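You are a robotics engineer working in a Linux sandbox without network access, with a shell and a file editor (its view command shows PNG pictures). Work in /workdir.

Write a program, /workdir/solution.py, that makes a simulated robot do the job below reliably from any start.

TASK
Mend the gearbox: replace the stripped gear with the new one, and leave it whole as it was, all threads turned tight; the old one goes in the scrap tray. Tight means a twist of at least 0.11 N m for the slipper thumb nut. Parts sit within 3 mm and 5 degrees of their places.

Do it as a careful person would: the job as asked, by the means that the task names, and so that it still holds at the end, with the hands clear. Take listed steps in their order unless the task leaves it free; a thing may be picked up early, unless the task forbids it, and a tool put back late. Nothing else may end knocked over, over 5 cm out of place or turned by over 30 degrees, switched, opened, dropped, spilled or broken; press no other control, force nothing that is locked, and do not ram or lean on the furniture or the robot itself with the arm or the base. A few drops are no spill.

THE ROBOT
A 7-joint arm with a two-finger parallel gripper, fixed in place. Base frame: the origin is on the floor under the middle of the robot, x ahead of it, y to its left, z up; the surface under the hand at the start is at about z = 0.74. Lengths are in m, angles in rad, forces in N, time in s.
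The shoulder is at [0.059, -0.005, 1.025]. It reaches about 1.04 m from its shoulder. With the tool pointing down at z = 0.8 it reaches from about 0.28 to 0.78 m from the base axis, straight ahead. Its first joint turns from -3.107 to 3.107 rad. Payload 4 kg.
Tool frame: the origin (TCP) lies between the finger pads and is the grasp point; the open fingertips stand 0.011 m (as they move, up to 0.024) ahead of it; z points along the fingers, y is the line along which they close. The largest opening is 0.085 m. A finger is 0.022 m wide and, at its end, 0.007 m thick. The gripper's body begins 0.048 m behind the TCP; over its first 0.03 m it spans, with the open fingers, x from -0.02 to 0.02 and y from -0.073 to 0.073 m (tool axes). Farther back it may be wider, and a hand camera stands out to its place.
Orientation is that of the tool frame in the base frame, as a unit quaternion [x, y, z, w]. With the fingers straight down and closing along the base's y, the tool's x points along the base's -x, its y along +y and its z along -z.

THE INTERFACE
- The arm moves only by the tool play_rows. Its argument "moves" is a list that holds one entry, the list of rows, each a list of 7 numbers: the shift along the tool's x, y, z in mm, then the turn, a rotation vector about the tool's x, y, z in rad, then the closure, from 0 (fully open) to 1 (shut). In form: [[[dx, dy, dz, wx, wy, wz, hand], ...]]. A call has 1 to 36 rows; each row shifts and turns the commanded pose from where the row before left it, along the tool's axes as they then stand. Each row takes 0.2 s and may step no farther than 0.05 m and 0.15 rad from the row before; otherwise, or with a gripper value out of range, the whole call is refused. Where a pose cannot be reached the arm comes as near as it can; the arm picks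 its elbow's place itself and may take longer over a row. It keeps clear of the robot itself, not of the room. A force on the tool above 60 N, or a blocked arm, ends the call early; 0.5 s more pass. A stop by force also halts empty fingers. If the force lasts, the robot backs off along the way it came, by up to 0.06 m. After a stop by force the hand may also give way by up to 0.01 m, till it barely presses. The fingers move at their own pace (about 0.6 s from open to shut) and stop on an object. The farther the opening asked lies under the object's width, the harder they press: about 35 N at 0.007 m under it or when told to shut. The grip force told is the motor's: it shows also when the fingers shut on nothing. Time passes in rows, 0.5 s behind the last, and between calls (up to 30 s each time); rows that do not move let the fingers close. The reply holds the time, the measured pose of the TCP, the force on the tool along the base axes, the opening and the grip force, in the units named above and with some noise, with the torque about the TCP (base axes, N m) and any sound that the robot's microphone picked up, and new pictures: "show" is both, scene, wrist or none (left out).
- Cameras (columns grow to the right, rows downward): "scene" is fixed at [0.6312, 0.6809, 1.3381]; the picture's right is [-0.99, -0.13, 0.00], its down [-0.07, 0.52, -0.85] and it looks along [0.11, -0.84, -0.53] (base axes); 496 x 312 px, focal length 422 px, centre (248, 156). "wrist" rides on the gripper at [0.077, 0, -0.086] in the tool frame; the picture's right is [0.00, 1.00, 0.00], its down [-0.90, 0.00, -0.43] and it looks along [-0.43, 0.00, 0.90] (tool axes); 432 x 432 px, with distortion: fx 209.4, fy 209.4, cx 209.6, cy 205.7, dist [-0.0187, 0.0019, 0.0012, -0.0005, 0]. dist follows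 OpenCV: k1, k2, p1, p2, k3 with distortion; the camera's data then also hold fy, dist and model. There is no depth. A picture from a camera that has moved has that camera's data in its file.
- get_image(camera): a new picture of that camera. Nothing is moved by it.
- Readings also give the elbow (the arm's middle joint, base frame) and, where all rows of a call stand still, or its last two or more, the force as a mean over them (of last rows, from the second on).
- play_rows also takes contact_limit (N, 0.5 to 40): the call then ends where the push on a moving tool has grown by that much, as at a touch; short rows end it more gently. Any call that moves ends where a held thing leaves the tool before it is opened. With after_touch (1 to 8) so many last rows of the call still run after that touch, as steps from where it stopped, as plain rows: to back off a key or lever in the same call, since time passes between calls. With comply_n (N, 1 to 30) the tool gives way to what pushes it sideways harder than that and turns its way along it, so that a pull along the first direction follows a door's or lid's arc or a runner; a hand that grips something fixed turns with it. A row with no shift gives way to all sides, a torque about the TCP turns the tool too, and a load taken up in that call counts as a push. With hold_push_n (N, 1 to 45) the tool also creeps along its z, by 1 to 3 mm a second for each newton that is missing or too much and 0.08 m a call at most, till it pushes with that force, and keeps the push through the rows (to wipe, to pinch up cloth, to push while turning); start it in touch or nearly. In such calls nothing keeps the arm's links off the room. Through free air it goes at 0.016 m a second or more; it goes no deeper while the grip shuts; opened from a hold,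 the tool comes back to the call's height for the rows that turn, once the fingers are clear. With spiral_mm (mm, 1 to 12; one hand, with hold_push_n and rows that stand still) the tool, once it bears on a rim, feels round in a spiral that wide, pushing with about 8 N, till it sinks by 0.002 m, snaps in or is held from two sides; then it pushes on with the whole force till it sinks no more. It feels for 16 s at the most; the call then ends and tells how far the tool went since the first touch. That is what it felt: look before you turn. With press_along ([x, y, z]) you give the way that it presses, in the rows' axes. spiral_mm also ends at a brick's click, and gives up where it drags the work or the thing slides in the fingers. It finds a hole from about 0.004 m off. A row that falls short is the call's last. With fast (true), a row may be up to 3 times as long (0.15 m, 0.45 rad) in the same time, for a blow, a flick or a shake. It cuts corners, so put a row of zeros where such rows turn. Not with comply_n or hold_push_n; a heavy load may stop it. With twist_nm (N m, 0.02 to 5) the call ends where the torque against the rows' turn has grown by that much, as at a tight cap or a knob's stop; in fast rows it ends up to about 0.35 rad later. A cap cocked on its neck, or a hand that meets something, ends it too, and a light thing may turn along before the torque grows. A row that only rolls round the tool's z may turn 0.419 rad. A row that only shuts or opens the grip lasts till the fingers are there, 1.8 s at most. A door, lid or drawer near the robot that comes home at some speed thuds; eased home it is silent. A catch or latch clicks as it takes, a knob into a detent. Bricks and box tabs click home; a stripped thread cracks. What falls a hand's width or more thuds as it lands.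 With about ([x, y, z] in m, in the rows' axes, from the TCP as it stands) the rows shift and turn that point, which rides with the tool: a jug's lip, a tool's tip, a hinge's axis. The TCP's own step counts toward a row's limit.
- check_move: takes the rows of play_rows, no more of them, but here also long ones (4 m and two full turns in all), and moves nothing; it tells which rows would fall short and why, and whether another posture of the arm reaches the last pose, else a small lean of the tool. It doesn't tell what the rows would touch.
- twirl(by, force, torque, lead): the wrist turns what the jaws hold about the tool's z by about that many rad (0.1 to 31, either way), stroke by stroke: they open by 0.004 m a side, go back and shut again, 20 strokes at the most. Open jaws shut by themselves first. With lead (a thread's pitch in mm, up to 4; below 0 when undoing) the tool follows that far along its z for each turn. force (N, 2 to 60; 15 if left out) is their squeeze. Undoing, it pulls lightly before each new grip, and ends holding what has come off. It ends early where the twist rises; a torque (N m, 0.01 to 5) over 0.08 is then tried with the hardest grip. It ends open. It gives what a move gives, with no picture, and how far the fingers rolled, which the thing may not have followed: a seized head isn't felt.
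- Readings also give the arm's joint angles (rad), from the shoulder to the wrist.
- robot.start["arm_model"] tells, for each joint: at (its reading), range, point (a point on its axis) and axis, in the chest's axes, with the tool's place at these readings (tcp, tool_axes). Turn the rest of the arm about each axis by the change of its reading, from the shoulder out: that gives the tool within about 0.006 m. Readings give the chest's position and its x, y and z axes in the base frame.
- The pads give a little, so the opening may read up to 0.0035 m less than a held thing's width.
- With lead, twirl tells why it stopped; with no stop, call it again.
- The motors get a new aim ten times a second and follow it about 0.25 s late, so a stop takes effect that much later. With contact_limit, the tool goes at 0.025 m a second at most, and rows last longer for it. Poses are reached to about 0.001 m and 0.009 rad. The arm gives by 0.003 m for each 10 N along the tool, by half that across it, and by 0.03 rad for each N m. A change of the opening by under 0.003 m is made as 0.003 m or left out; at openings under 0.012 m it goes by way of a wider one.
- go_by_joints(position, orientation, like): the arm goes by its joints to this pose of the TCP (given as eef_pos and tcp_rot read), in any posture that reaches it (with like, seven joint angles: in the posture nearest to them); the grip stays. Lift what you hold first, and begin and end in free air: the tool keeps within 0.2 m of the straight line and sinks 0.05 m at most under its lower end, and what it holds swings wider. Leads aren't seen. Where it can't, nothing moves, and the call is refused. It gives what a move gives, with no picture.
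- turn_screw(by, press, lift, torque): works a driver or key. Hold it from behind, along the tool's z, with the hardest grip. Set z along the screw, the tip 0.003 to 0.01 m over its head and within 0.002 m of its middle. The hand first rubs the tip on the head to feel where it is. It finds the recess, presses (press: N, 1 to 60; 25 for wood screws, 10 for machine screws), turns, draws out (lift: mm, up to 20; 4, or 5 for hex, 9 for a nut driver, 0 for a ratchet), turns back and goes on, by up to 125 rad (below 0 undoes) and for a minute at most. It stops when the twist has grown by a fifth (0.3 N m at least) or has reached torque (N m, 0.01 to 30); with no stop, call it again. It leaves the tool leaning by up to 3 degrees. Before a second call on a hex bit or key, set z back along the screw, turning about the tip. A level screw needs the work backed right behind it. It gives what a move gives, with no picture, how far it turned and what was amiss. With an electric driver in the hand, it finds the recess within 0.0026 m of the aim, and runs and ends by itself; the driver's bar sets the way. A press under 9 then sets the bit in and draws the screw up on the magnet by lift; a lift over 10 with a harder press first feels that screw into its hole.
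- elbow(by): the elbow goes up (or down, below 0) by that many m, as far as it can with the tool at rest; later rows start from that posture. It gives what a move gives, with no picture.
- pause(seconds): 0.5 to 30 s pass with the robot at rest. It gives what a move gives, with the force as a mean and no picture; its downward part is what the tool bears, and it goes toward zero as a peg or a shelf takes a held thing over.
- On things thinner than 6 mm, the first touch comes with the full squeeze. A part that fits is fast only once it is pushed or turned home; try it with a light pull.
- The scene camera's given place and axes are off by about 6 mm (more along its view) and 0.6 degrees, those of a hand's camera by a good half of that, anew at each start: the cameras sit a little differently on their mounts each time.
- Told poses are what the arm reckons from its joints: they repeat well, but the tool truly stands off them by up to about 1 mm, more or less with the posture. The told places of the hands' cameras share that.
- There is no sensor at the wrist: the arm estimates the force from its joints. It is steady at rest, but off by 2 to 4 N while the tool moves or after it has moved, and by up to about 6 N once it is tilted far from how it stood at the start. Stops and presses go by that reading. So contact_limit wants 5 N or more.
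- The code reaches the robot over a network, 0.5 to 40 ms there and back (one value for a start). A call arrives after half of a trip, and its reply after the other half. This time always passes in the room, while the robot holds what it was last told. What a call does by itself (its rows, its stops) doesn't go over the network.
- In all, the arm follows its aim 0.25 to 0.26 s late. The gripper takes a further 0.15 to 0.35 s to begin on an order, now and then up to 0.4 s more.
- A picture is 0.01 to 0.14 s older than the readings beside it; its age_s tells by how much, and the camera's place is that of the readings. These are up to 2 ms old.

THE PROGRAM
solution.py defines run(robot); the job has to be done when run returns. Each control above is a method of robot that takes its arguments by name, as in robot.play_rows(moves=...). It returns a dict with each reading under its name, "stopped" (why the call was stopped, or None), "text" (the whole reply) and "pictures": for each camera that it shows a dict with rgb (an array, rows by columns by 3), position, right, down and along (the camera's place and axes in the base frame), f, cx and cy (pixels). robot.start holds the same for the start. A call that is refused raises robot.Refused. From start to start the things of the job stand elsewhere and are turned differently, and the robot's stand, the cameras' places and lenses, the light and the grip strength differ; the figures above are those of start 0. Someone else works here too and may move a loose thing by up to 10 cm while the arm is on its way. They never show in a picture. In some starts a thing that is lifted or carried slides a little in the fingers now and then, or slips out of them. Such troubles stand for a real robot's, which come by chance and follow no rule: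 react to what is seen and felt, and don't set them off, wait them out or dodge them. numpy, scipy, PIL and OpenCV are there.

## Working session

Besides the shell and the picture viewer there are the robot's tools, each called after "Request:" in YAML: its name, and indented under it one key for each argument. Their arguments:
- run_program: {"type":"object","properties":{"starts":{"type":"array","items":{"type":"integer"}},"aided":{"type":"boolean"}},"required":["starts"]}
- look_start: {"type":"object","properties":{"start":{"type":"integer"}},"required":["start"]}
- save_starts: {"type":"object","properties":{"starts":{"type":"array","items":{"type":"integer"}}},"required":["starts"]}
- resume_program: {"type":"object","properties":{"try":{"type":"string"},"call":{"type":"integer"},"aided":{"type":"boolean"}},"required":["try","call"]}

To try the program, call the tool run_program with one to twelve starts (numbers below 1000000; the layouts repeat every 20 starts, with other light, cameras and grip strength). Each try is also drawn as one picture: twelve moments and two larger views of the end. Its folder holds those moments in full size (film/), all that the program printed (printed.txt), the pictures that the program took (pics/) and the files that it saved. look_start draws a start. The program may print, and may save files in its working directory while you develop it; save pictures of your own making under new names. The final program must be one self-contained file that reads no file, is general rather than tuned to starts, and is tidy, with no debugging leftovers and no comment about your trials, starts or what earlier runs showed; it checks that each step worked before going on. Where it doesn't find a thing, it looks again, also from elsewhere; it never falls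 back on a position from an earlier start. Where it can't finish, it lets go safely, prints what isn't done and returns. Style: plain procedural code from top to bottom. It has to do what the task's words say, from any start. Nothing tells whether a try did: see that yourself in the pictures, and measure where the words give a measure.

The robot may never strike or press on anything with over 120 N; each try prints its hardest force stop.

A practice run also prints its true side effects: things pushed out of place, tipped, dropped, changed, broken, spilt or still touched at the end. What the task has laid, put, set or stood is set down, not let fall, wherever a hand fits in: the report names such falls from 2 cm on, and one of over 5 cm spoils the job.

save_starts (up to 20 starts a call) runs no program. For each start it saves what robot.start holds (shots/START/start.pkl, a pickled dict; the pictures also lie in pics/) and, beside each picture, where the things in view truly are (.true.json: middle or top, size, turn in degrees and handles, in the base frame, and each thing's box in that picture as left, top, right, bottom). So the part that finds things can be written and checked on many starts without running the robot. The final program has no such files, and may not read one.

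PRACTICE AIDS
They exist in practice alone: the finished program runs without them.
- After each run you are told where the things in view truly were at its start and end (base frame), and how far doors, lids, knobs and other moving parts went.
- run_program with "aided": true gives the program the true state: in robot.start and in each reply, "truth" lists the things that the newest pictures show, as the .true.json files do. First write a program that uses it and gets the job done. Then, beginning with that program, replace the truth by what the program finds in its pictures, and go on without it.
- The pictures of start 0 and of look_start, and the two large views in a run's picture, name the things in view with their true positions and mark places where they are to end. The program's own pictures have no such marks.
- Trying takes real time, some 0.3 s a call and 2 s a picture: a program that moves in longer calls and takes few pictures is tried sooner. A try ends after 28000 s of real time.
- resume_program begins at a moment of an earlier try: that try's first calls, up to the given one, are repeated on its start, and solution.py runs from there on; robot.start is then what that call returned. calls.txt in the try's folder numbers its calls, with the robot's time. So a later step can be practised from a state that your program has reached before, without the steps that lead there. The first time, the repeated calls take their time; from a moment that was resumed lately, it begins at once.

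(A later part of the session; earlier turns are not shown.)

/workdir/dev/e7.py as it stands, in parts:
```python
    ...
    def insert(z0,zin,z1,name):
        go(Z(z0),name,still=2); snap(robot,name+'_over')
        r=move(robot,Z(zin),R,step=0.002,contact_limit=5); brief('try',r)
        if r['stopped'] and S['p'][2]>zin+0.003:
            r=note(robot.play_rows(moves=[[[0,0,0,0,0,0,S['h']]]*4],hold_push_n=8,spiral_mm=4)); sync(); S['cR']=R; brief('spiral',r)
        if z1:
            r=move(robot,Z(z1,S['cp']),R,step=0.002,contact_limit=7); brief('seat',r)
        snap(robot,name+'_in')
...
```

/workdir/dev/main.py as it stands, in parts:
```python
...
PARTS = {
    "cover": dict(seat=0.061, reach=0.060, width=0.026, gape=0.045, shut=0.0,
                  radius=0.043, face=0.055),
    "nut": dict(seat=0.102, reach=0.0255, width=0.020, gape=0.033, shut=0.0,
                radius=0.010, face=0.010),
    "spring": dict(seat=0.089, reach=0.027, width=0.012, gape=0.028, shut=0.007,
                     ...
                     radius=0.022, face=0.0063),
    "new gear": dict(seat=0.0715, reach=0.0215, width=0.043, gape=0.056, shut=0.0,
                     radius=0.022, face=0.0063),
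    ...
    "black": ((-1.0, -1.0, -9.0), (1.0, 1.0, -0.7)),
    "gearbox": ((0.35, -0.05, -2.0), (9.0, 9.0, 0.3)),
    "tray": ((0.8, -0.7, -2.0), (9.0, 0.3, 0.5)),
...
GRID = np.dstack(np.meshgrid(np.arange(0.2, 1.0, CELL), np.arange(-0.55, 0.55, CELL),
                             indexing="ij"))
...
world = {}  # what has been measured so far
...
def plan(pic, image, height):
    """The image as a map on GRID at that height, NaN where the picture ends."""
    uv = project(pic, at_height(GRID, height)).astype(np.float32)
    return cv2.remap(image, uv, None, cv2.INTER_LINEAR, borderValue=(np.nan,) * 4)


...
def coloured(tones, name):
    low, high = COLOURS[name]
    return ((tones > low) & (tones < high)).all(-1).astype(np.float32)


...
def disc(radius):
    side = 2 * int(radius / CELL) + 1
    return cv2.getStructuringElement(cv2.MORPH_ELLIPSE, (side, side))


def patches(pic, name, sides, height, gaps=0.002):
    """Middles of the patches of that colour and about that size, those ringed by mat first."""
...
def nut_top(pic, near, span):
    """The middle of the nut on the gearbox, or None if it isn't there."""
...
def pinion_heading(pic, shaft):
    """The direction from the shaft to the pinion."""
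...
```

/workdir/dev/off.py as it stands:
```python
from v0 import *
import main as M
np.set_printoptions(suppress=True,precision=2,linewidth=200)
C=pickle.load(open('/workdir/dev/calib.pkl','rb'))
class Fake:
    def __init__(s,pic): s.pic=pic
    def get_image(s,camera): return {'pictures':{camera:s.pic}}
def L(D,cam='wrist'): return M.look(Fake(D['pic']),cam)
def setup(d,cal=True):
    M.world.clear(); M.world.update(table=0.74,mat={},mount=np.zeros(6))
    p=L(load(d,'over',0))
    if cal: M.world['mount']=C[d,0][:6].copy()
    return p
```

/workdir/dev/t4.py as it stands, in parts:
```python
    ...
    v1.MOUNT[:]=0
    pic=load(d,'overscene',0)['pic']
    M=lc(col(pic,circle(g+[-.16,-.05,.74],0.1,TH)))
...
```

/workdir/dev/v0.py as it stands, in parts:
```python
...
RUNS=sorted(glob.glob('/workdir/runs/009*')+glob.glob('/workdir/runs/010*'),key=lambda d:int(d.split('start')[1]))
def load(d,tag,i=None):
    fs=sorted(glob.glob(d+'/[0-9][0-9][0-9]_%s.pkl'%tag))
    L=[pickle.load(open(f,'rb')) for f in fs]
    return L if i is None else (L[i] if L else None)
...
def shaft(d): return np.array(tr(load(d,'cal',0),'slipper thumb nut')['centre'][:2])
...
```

View /workdir/m1.png

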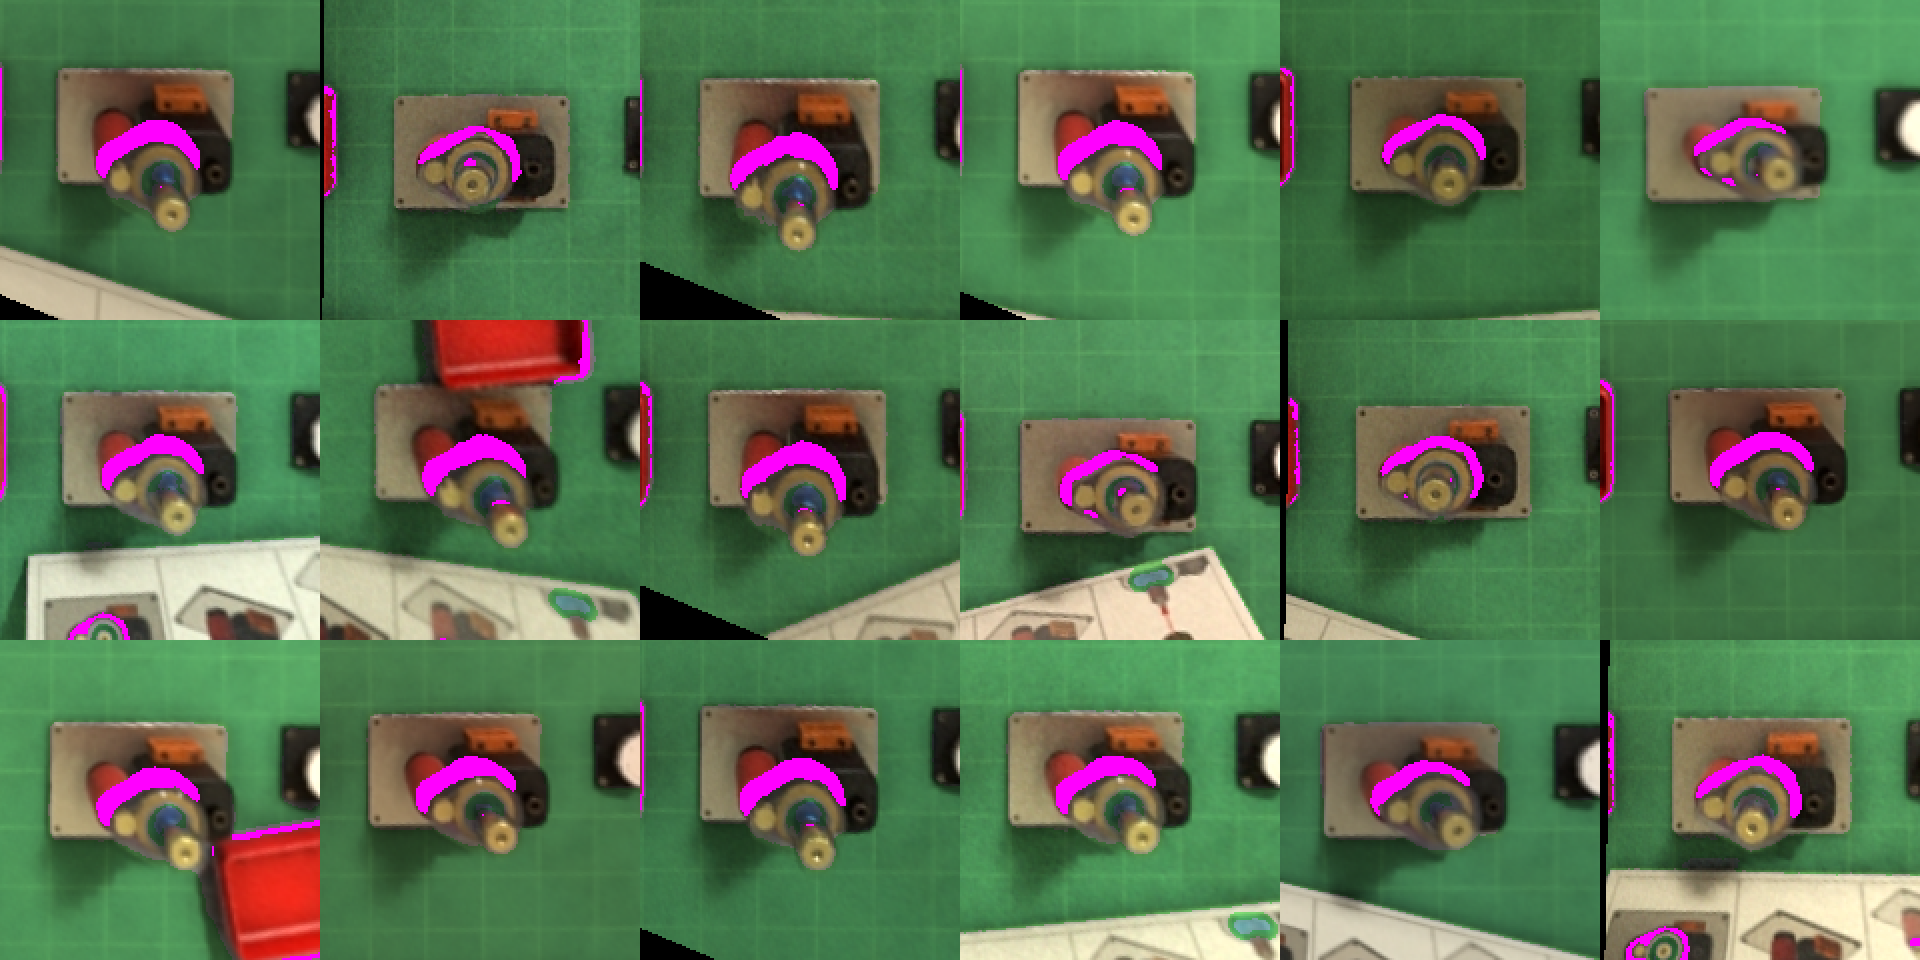

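```bash
cd /workdir/dev && python - <<'E'
s=open('main.py').read()
s=s.replace('"gearbox": ((0.35, -0.05, -2.0), (9.0, 9.0, 0.3)),','"purple": ((0.35, 0.1, -2.5), (9.0, 9.0, 0.3)),')
s+='''

def rough_gearbox(pic):
    """Where purple and gold meet in the midst of the mat, or None."""
    tones = plan(pic, pic["tones"], PARTS["old gear"]["seat"])
    near = disc(0.04) / disc(0.04).sum()
    ring = disc(0.1) - np.pad(disc(0.085), (len(disc(0.1)) - len(disc(0.085))) // 2)
    purple, gold = (cv2.filter2D(coloured(tones, c), -1, near) for c in ("purple", "nut"))
    ringed = cv2.filter2D(coloured(tones, "mat"), -1, ring / ring.sum())
    score = np.minimum(purple, 0.03) * gold * (ringed > 0.4) * ringed
    best = np.unravel_index(np.argmax(score), score.shape)
    return (GRID[best] if score[best] > 5e-4 else None), score, purple[best], gold[best], ringed[best]
'''
open('main.py','w').write(s)
E
cat > t6.py <<'E'
from off import *
import time
for d in RUNS:
    pic=setup(d,False); g=shaft(d); t=time.time()
    sp=L(load(d,'overscene',0),'scene');c=L(load(d,'cal',0))
    s=d[-7:]
    for q in (sp,c,pic):
        p,sc,a,b,r=M.rough_gearbox(q)
        far=np.linalg.norm(M.GRID-g,axis=-1)>0.09
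        s+=' | %s %.1f/%.1f (%.2f %.2f %.2f)'%(np.round((p-g)*1e3) if p is not None else None,sc.max()*1e3,sc[far].max()*1e3,a,b,r)
    n=M.nut_top(c,p,0.03); n2=M.nut_top(pic,p,0.03)
    s+=' nut %s %s'%(np.round((n-g)*1e3,1),None if n2 is None else np.round((n2-g)*1e3,1))
    s+='\n     new %s'%[np.round((p-g-[-.015,.155])*1e3) for q in (c,sp) for p in M.patches(q,'new gear',(0.043,0.043),0.024)]
    s+=' tray %s'%[np.round((p-g-[-.01,-.185])*1e3) for q in (pic,sp) for p in M.patches(q,'tray',(0.09,0.12),0.02)]
    M.world['mount']=C[d,0][:6].copy()
    s+=' head %s'%np.degrees([M.pinion_heading(L(load(d,'cal',i)),C[d,0][6:8]) for i in (0,2,6)])
    print(s.replace('array',''))
E
time python t6.py
```

```text
_start0 | None 0.5/0.0 (0.03 0.03 0.56) | [ 14. -15.] 3.5/0.1 (0.07 0.12 0.97) | [ 0. -1.] 3.1/0.0 (0.16 0.12 0.84) nut [ 2.9 -3.2] [ 1.9 -4. ]
     new [([ 5., -3.]), ([-5.,  7.])] tray [([3., 6.]), ([-6., 20.])] head [-89.33 -89.67 -90.  ]
_start2 | [6. 6.] 0.5/0.0 (0.11 0.02 0.73) | [ 15. -14.] 3.5/0.0 (0.08 0.12 0.97) | [-10.  -3.] 4.0/0.0 (0.10 0.13 1.00) nut [ 2.6 -1.8] [ 2.  -2.2]
     new [([ 3., -1.]), ([-4., -3.])] tray [([-24.,  -2.])] head [-90.2  -90.18 -90.33]
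_start3 | [23. -5.] 0.7/0.0 (0.10 0.03 0.70) | [ 21. -14.] 3.9/0.1 (0.05 0.13 0.98) | [11. -7.] 3.4/0.0 (0.19 0.13 0.87) nut [ 6.2 -2.8] [14.4 -6. ]
     new [([7., 2.]), ([15., -8.])] tray [([ 16., -11.])] head [-89.97 -90.15 -90.21]
_start4 | [26. -4.] 0.7/0.0 (0.15 0.03 0.82) | [ 18. -13.] 3.7/0.0 (0.06 0.13 0.98) | [ 5. -3.] 3.3/0.0 (0.17 0.12 0.92) nut [ 3.2 -2.8] [ 4.9 -2.7]
     new [([ 5., -0.]), ([25.,  7.])] tray [([5., 6.]), ([22.,  3.])] head [-89.93 -89.7  -89.77]
_start5 | None 0.4/0.0 (0.03 0.02 0.65) | [ 10. -10.] 3.9/0.0 (0.07 0.14 0.97) | [-17.  -2.] 4.4/0.0 (0.10 0.15 1.00) nut [-4.2  0.6] [-5.   1.3]
     new [([-4.,  3.]), ([-9.,  4.])] tray [([-3., 36.]), ([-2., 12.])] head [-89.57 -89.79 -89.81]
_start6 | None 0.3/0.0 (0.03 0.02 0.58) | [ 11. -18.] 2.9/0.1 (0.04 0.10 0.99) | [ -9. -18.] 2.6/0.0 (0.04 0.09 1.00) nut [-3.5 -4.8] [-5.1 -5.1]
     new [([-4., -5.]), ([ 3., -8.])] tray [([-0., -6.]), ([ 3., -6.])] head [-89.47 -89.42 -88.91]
_start7 | [-26. -28.] 0.8/0.0 (0.22 0.04 0.68) | [-22.  -4.] 3.1/0.0 (0.04 0.12 0.83) | [-8. -6.] 2.3/0.0 (0.16 0.11 0.67) nut [-0.9 -1. ] [-3.4  0.1]
     new [([-1., -0.]), ([-413.,  130.]), ([-0.,  9.])] tray [([-2., 10.]), ([2., 6.])] head [-89.8  -89.67 -89.99]
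_start8 | [-10. -27.] 0.8/0.0 (0.05 0.05 0.53) | [-13.  -9.] 2.6/0.0 (0.07 0.12 0.73) | [ 3. -3.] 1.5/0.0 (0.17 0.11 0.46) nut [1.  0.9] [-0.8  2.4]
     new [([0., 3.]), ([ 3., -7.])] tray [([-93., 220.]), ([-89., 211.])] head [-89.36 -90.04 -89.4 ]
_start9 | [-24. -16.] 1.4/0.0 (0.08 0.05 1.00) | [ 15. -13.] 3.7/0.0 (0.08 0.13 0.97) | [ 3. -7.] 3.5/0.0 (0.20 0.14 0.85) nut [ 1.4 -1.7] [5.1 0.7]
     new [([1., 1.]), ([-389.,   41.]), ([ -3., -15.])] tray [([ 6., 32.]), ([ -5., -15.])] head [-89.85 -90.24 -89.81]
start10 | [-19.   5.] 1.2/0.0 (0.05 0.07 0.56) | [-13.  -9.] 2.7/0.0 (0.06 0.11 0.80) | [-9. -7.] 2.3/0.0 (0.07 0.10 0.79) nut [ 4.8 -1.3] [ 5.2 -1. ]
     new [([5., 1.]), ([-7., -0.])] tray [([8., 8.]), ([-0., -1.])] head [-89.26 -89.72 -89.82]
start11 | [ 3. 10.] 1.0/0.0 (0.11 0.05 0.70) | [ 12. -11.] 3.3/0.0 (0.07 0.11 0.96) | [-9.  1.] 3.8/0.0 (0.10 0.13 1.00) nut [-2.9 -1.2] [-4.6 -0.4]
     new [([-4., -1.]), ([-4.,  6.])] tray [([-6.,  9.])] head [-89.65 -89.92 -90.02]
start12 | [22. -1.] 1.4/0.0 (0.03 0.07 0.66) | [ 8. -7.] 3.4/0.0 (0.06 0.12 0.97) | [-10.   0.] 3.7/0.0 (0.15 0.13 0.99) nut [-5.1  4.2] [-5.9  6.4]
     new [([-6.,  7.]), ([-2.,  2.])] tray [([-4., 11.]), ([ 2., -1.])] head [-89.74 -90.05 -89.33]
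start14 | [ 5. -0.] 1.4/0.0 (0.12 0.08 0.62) | [  4. -15.] 3.2/0.0 (0.09 0.12 0.87) | [10. -9.] 2.3/0.0 (0.16 0.10 0.77) nut [ 5.5 -0. ] [ 7.3 -1.1]
     new [([7., 2.]), ([2., 4.])] tray [([104., 312.]), ([ 94., 321.])] head [-89.54 -89.43 -89.91]
start15 | [13. 12.] 1.5/0.0 (0.14 0.07 0.72) | [ 19. -15.] 3.0/0.1 (0.06 0.10 0.97) | [  1. -15.] 2.7/0.0 (0.16 0.09 0.97) nut [ 2.9 -3.9] [-2.9 -3.8]
     new [([ 3., -7.]), ([-391.,   38.]), ([4., 7.])] tray [([ 1., -1.]), ([ 8., 12.])] head [-89.8  -89.87 -89.81]
start16 | [-1. -4.] 1.6/0.0 (0.10 0.07 0.73) | [15. -9.] 4.0/0.1 (0.05 0.14 0.96) | [ 2. -3.] 3.9/0.0 (0.18 0.14 0.92) nut [-0.4  0.6] [ 1.4 -0.5]
     new [([0., 4.]), ([-1., -4.])] tray [([1., 8.]), ([-4., -4.])] head [-89.49 -90.07 -89.76]
start17 | [-29.  -5.] 0.6/0.0 (0.16 0.04 0.50) | [  5. -17.] 3.3/0.0 (0.07 0.11 0.97) | [-7. -8.] 2.5/0.0 (0.16 0.10 0.83) nut [-1.  -3.7] [-3.3 -3.3]
     new [([-1., -3.]), ([-1., 13.])] tray [([-1., -3.]), ([-2., 18.])] head [-90.42 -90.32 -89.66]
start18 | [-20.  -6.] 1.0/0.0 (0.07 0.05 0.66) | [-11. -20.] 3.1/0.0 (0.06 0.10 0.98) | [-9. -9.] 2.7/0.0 (0.10 0.10 0.87) nut [-0.1 -5.8] [ 0.1 -6.3]
     new [([ 0., -5.]), ([-2., -1.]), ([-400., -255.])] tray [([ 2., -9.]), ([-1.,  3.])] head [-89.95 -89.83 -89.8 ]
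start19 | [-14. -33.] 1.0/0.0 (0.24 0.05 0.63) | [-24.  -6.] 2.7/0.1 (0.05 0.11 0.84) | [-14.  -3.] 3.2/0.0 (0.12 0.14 0.73) nut [-4.3  0.8] [-2.1 -2.3]
     new [([-4.,  6.]), ([12.,  6.])] tray [([ 7., -2.])] head [-90.17 -89.88 -90.1 ]
real	0m11.108s
user	0m10.226s
sys	0m1.411s
```

```bash
cd /workdir && python - <<'E'
import json,numpy as np,glob
for s in range(20):
    T={}
    for f in glob.glob('shots/%d/pics/*.true.json'%s):
        for t in json.load(open(f))['things']:
            if 'centre' in t: T[t['name']]=t
    o=str(s)
    for n in ('slipper thumb nut','new gear','scrap tray','leaflet'):
        if n in T:
            c=np.array(T[n]['centre']); d=np.hypot(c[0]-.06,c[1])
            o+=' | %s r=%.3f zmax=%.3f'%(c[:2],d,1.025-.3095+np.sqrt(max(.735**2-d*d,0))) if n!='leaflet' else ' | L %s %s %s'%(c,T[n]['size'],T[n]['yaw'])
    print(o)
E
grep -h "out of reach" runs/009*/printed.txt runs/010*/log.txt | cut -c1-400 | head; grep -l "out of reach" runs/0*/calls.txt; head -12 runs/010_start4/calls.txt | cut -c1-200
```

```text
0 | [0.74 0.  ] r=0.680 zmax=0.994 | [0.725 0.155] r=0.683 zmax=0.987 | [ 0.73  -0.185] r=0.695 zmax=0.954
1 | [ 0.64 -0.1 ] r=0.589 zmax=1.156 | [0.625 0.055] r=0.568 zmax=1.182
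2 | [ 0.59 -0.1 ] r=0.539 zmax=1.215 | [0.575 0.055] r=0.518 zmax=1.237
3 | [ 0.74 -0.05] r=0.682 zmax=0.990 | [0.725 0.105] r=0.673 zmax=1.010
4 | [0.74 0.  ] r=0.680 zmax=0.994 | [0.725 0.155] r=0.683 zmax=0.987 | [ 0.73  -0.185] r=0.695 zmax=0.954
5 | [ 0.64 -0.05] r=0.582 zmax=1.164 | [0.625 0.105] r=0.575 zmax=1.174
6 | [0.59 0.05] r=0.532 zmax=1.222 | [0.575 0.205] r=0.554 zmax=1.198 | [ 0.58  -0.135] r=0.537 zmax=1.217
7 | [0.69 0.  ] r=0.630 zmax=1.094 | [0.675 0.155] r=0.634 zmax=1.087
8 | [0.74 0.05] r=0.682 zmax=0.990 | [0.725 0.205] r=0.696 zmax=0.952
9 | [ 0.74 -0.05] r=0.682 zmax=0.990 | [0.725 0.105] r=0.673 zmax=1.010
10 | [0.59 0.  ] r=0.530 zmax=1.225 | [0.575 0.155] r=0.538 zmax=1.216 | [ 0.58  -0.185] r=0.552 zmax=1.201 | L [ 0.797 -0.091  0.873] [0.42, 0.193, 0.265] -75.0
11 | [ 0.59 -0.1 ] r=0.539 zmax=1.215 | [0.575 0.055] r=0.518 zmax=1.237 | [ 0.58  -0.285] r=0.593 zmax=1.150
12 | [0.69 0.  ] r=0.630 zmax=1.094 | [0.675 0.155] r=0.634 zmax=1.087
13 | [0.59 0.05] r=0.532 zmax=1.222 | [0.575 0.205] r=0.554 zmax=1.198 | [ 0.58  -0.135] r=0.537 zmax=1.217 | L [ 0.789 -0.069  0.873] [0.42, 0.193, 0.265] -97.0
14 | [0.69 0.05] r=0.632 zmax=1.091 | [0.675 0.205] r=0.648 zmax=1.062 | [0.776 0.179] r=0.738 zmax=0.715
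15 | [0.69 0.05] r=0.632 zmax=1.091 | [0.675 0.205] r=0.648 zmax=1.062
16 | [0.74 0.  ] r=0.680 zmax=0.994 | [0.725 0.155] r=0.683 zmax=0.987
17 | [0.69 0.05] r=0.632 zmax=1.091 | [0.675 0.205] r=0.648 zmax=1.062
18 | [0.64 0.05] r=0.582 zmax=1.164 | [0.625 0.205] r=0.601 zmax=1.139
19 | [ 0.64 -0.1 ] r=0.589 zmax=1.156 | [0.625 0.055] r=0.568 zmax=1.182
1 4.7 s go_by_joints
2 4.7 s get_image
3 4.7 s get_image
4 7.2 s play_rows
5 7.2 s get_image
6 10.2 s play_rows
7 10.2 s get_image
8 13.1 s play_rows
9 13.1 s get_image
10 16.6 s play_rows
11 16.6 s get_image
12 19.9 s play_rows
```

```bash
cd /workdir && grep -E "tray|old|^dn" runs/010_start14/log.txt | cut -c1-330; python - <<'E'
import sys; sys.path.insert(0,'/workdir/dev')
from v0 import *
for d in RUNS:
    o=d[-7:]
    for t in ('tray','old_held','old_park'):
        D=load(d,t,0); o+=' | %s tilt %.1f q4 %.2f'%(np.round(D['p'],3),np.degrees(np.arccos(-D['R'][2,2])),D['q'][3])
    print(o)
E
```

```text
       cal scrap tray [0.776, 0.179, 0.754] 100.0 0 rel [  85.8  129.4 -226.1]
dn t 54.8 p [0.5301, 0.1803, 0.8003] e [0.1 0.3 0. ] [-0. -3.  3.] F [-0.2, 0.2, 1.3] T [-0.04, -0.03, 0.32] o 0.0267 g 30.8 ["stopped in row 13: the force on the tool changed by as much as was asked; the commanded pose now lies on the row's line, as far along as the tool got"]
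dn t 283.5 p [0.5303, 0.08, 0.7683] e [0.3 0.  0. ] [-1. -1.  0.] F [-0.8, 0.7, 1.3] T [-0.41, -0.23, 0.09] o 0.02 g 30.9 ["stopped in row 10: the force on the tool changed by as much as was asked; the commanded pose now lies on the row's line, as far along as the tool got"]
dn t 304.0 p [0.5302, 0.0096, 0.7668] e [ 0.2 -0.4  0. ] [0. 3. 0.] F [-1.8, 0.7, 1.4] T [-0.43, -0.12, 0.14] o 0.0119 g 20.2 ["stopped in row 14: the force on the tool changed by as much as was asked; the commanded pose now lies on the row's line, as far along as the tool got"]
dn t 325.6 p [0.5297, -0.06, 0.7689] e [-0.3  0.   0. ] [ 3. -0.  0.] F [0.9, -0.3, 0.1] T [-0.21, 0.24, 0.13] o 0.0159 g 30.8 ["stopped in row 13: the force on the tool changed by as much as was asked; the commanded pose now lies on the row's line, as far along as the tool got"]
       old_gripped stripped gear [0.69, 0.05, 0.815] -90.0 1 rel [ -0.1  -0.1 -16.9]
       old_up stripped gear [0.689, 0.05, 0.907] -90.0 1 rel [ -0.9   0.4 -17.8]
       tray stripped gear [0.752, 0.144, 0.908] -90.0 0 rel [  0.    0.5 -17. ]
       old_held stripped gear [0.771, 0.173, 0.804] -90.0 0 rel [  0.9   0.2 -17. ]
dn t 356.9 p [0.7746, 0.1783, 0.7646] e [-0.9 -0.1 -0.1] [ 3. -8.  0.] F [-0.4, 0.7, 1.4] T [-0.18, 0.03, 0.34] o 0.0432 g 31.0 ["stopped in row 32: the force on the tool changed by as much as was asked; the commanded pose now lies on the row's line, as far along as the tool got"]
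       old_park stripped gear [0.775, 0.178, 0.747] -90.0 0 rel [  2.4  -0.2 -70.9]
       old_park scrap tray [0.776, 0.178, 0.754] 100.0 0 rel [  3.4  -0.2 -63.9]
_start0 | [ 0.73  -0.185  0.924] tilt 0.2 q4 0.33 | [ 0.73  -0.185  0.8  ] tilt 0.2 q4 0.64 | [ 0.73  -0.185  0.925] tilt 0.1 q4 0.33
_start2 | [ 0.58  -0.285  0.925] tilt 0.0 q4 1.11 | [ 0.58  -0.285  0.8  ] tilt nan q4 1.26 | [ 0.581 -0.285  0.925] tilt 0.0 q4 1.10
_start3 | [ 0.729 -0.225  0.924] tilt 0.2 q4 0.04 | [ 0.73  -0.235  0.801] tilt 0.1 q4 0.50 | [ 0.728 -0.235  0.924] tilt 0.6 q4 0.02
_start4 | [ 0.73  -0.185  0.925] tilt 0.2 q4 0.32 | [ 0.73  -0.185  0.8  ] tilt 0.2 q4 0.63 | [ 0.73  -0.185  0.926] tilt 0.1 q4 0.32
_start5 | [ 0.63  -0.235  0.924] tilt 0.2 q4 0.98 | [ 0.63  -0.235  0.8  ] tilt 0.2 q4 1.14 | [ 0.63  -0.235  0.926] tilt nan q4 0.98
_start6 | [ 0.58  -0.135  0.924] tilt 0.1 q4 1.36 | [ 0.58  -0.135  0.8  ] tilt 0.2 q4 1.50 | [ 0.58  -0.135  0.925] tilt 0.2 q4 1.36
_start7 | [ 0.68  -0.185  0.925] tilt 0.2 q4 0.80 | [ 0.68  -0.185  0.8  ] tilt 0.2 q4 0.97 | [ 0.68  -0.185  0.925] tilt 0.2 q4 0.79
_start8 | [0.634 0.083 0.925] tilt 0.2 q4 1.17 | [0.635 0.083 0.8  ] tilt 0.2 q4 1.32 | [0.635 0.083 0.925] tilt 0.2 q4 1.17
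_start9 | [ 0.728 -0.234  0.924] tilt 0.6 q4 0.04 | [ 0.73  -0.234  0.799] tilt 0.1 q4 0.50 | [ 0.728 -0.234  0.924] tilt 0.5 q4 0.03
start10 | [ 0.58  -0.185  0.924] tilt 0.1 q4 1.30 | [ 0.58  -0.185  0.799] tilt 0.2 q4 1.44 | [ 0.58  -0.185  0.925] tilt 0.2 q4 1.30
start11 | [ 0.58  -0.285  0.925] tilt 0.1 q4 1.10 | [ 0.58  -0.285  0.8  ] tilt 0.2 q4 1.25 | [ 0.58  -0.285  0.925] tilt 0.1 q4 1.11
start12 | [ 0.68  -0.185  0.924] tilt 0.2 q4 0.80 | [ 0.68  -0.185  0.799] tilt 0.2 q4 0.98 | [ 0.68  -0.185  0.926] tilt 0.2 q4 0.79
start14 | [0.752 0.144 0.925] tilt 0.4 q4 0.02 | [0.77  0.173 0.821] tilt 0.6 q4 0.02 | [0.773 0.178 0.818] tilt 1.2 q4 0.04
start15 | [ 0.68  -0.136  0.925] tilt 0.2 q4 0.88 | [ 0.679 -0.135  0.8  ] tilt 0.2 q4 1.05 | [ 0.68  -0.135  0.926] tilt 0.2 q4 0.88
start16 | [ 0.73  -0.185  0.924] tilt 0.0 q4 0.33 | [ 0.73  -0.185  0.8  ] tilt 0.0 q4 0.64 | [ 0.73  -0.186  0.925] tilt 0.0 q4 0.33
start17 | [ 0.68  -0.136  0.925] tilt nan q4 0.88 | [ 0.68  -0.135  0.8  ] tilt 0.2 q4 1.05 | [ 0.68  -0.135  0.925] tilt nan q4 0.88
start18 | [ 0.63  -0.136  0.924] tilt 0.1 q4 1.14 | [ 0.63  -0.135  0.8  ] tilt 0.1 q4 1.29 | [ 0.63  -0.135  0.925] tilt 0.1 q4 1.14
start19 | [ 0.629 -0.285  0.926] tilt 0.2 q4 0.86 | [ 0.63  -0.285  0.8  ] tilt 0.2 q4 1.03 | [ 0.63  -0.285  0.926] tilt 0.2 q4 0.86<stdin>:6: RuntimeWarning: invalid value encountered in arccos
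```

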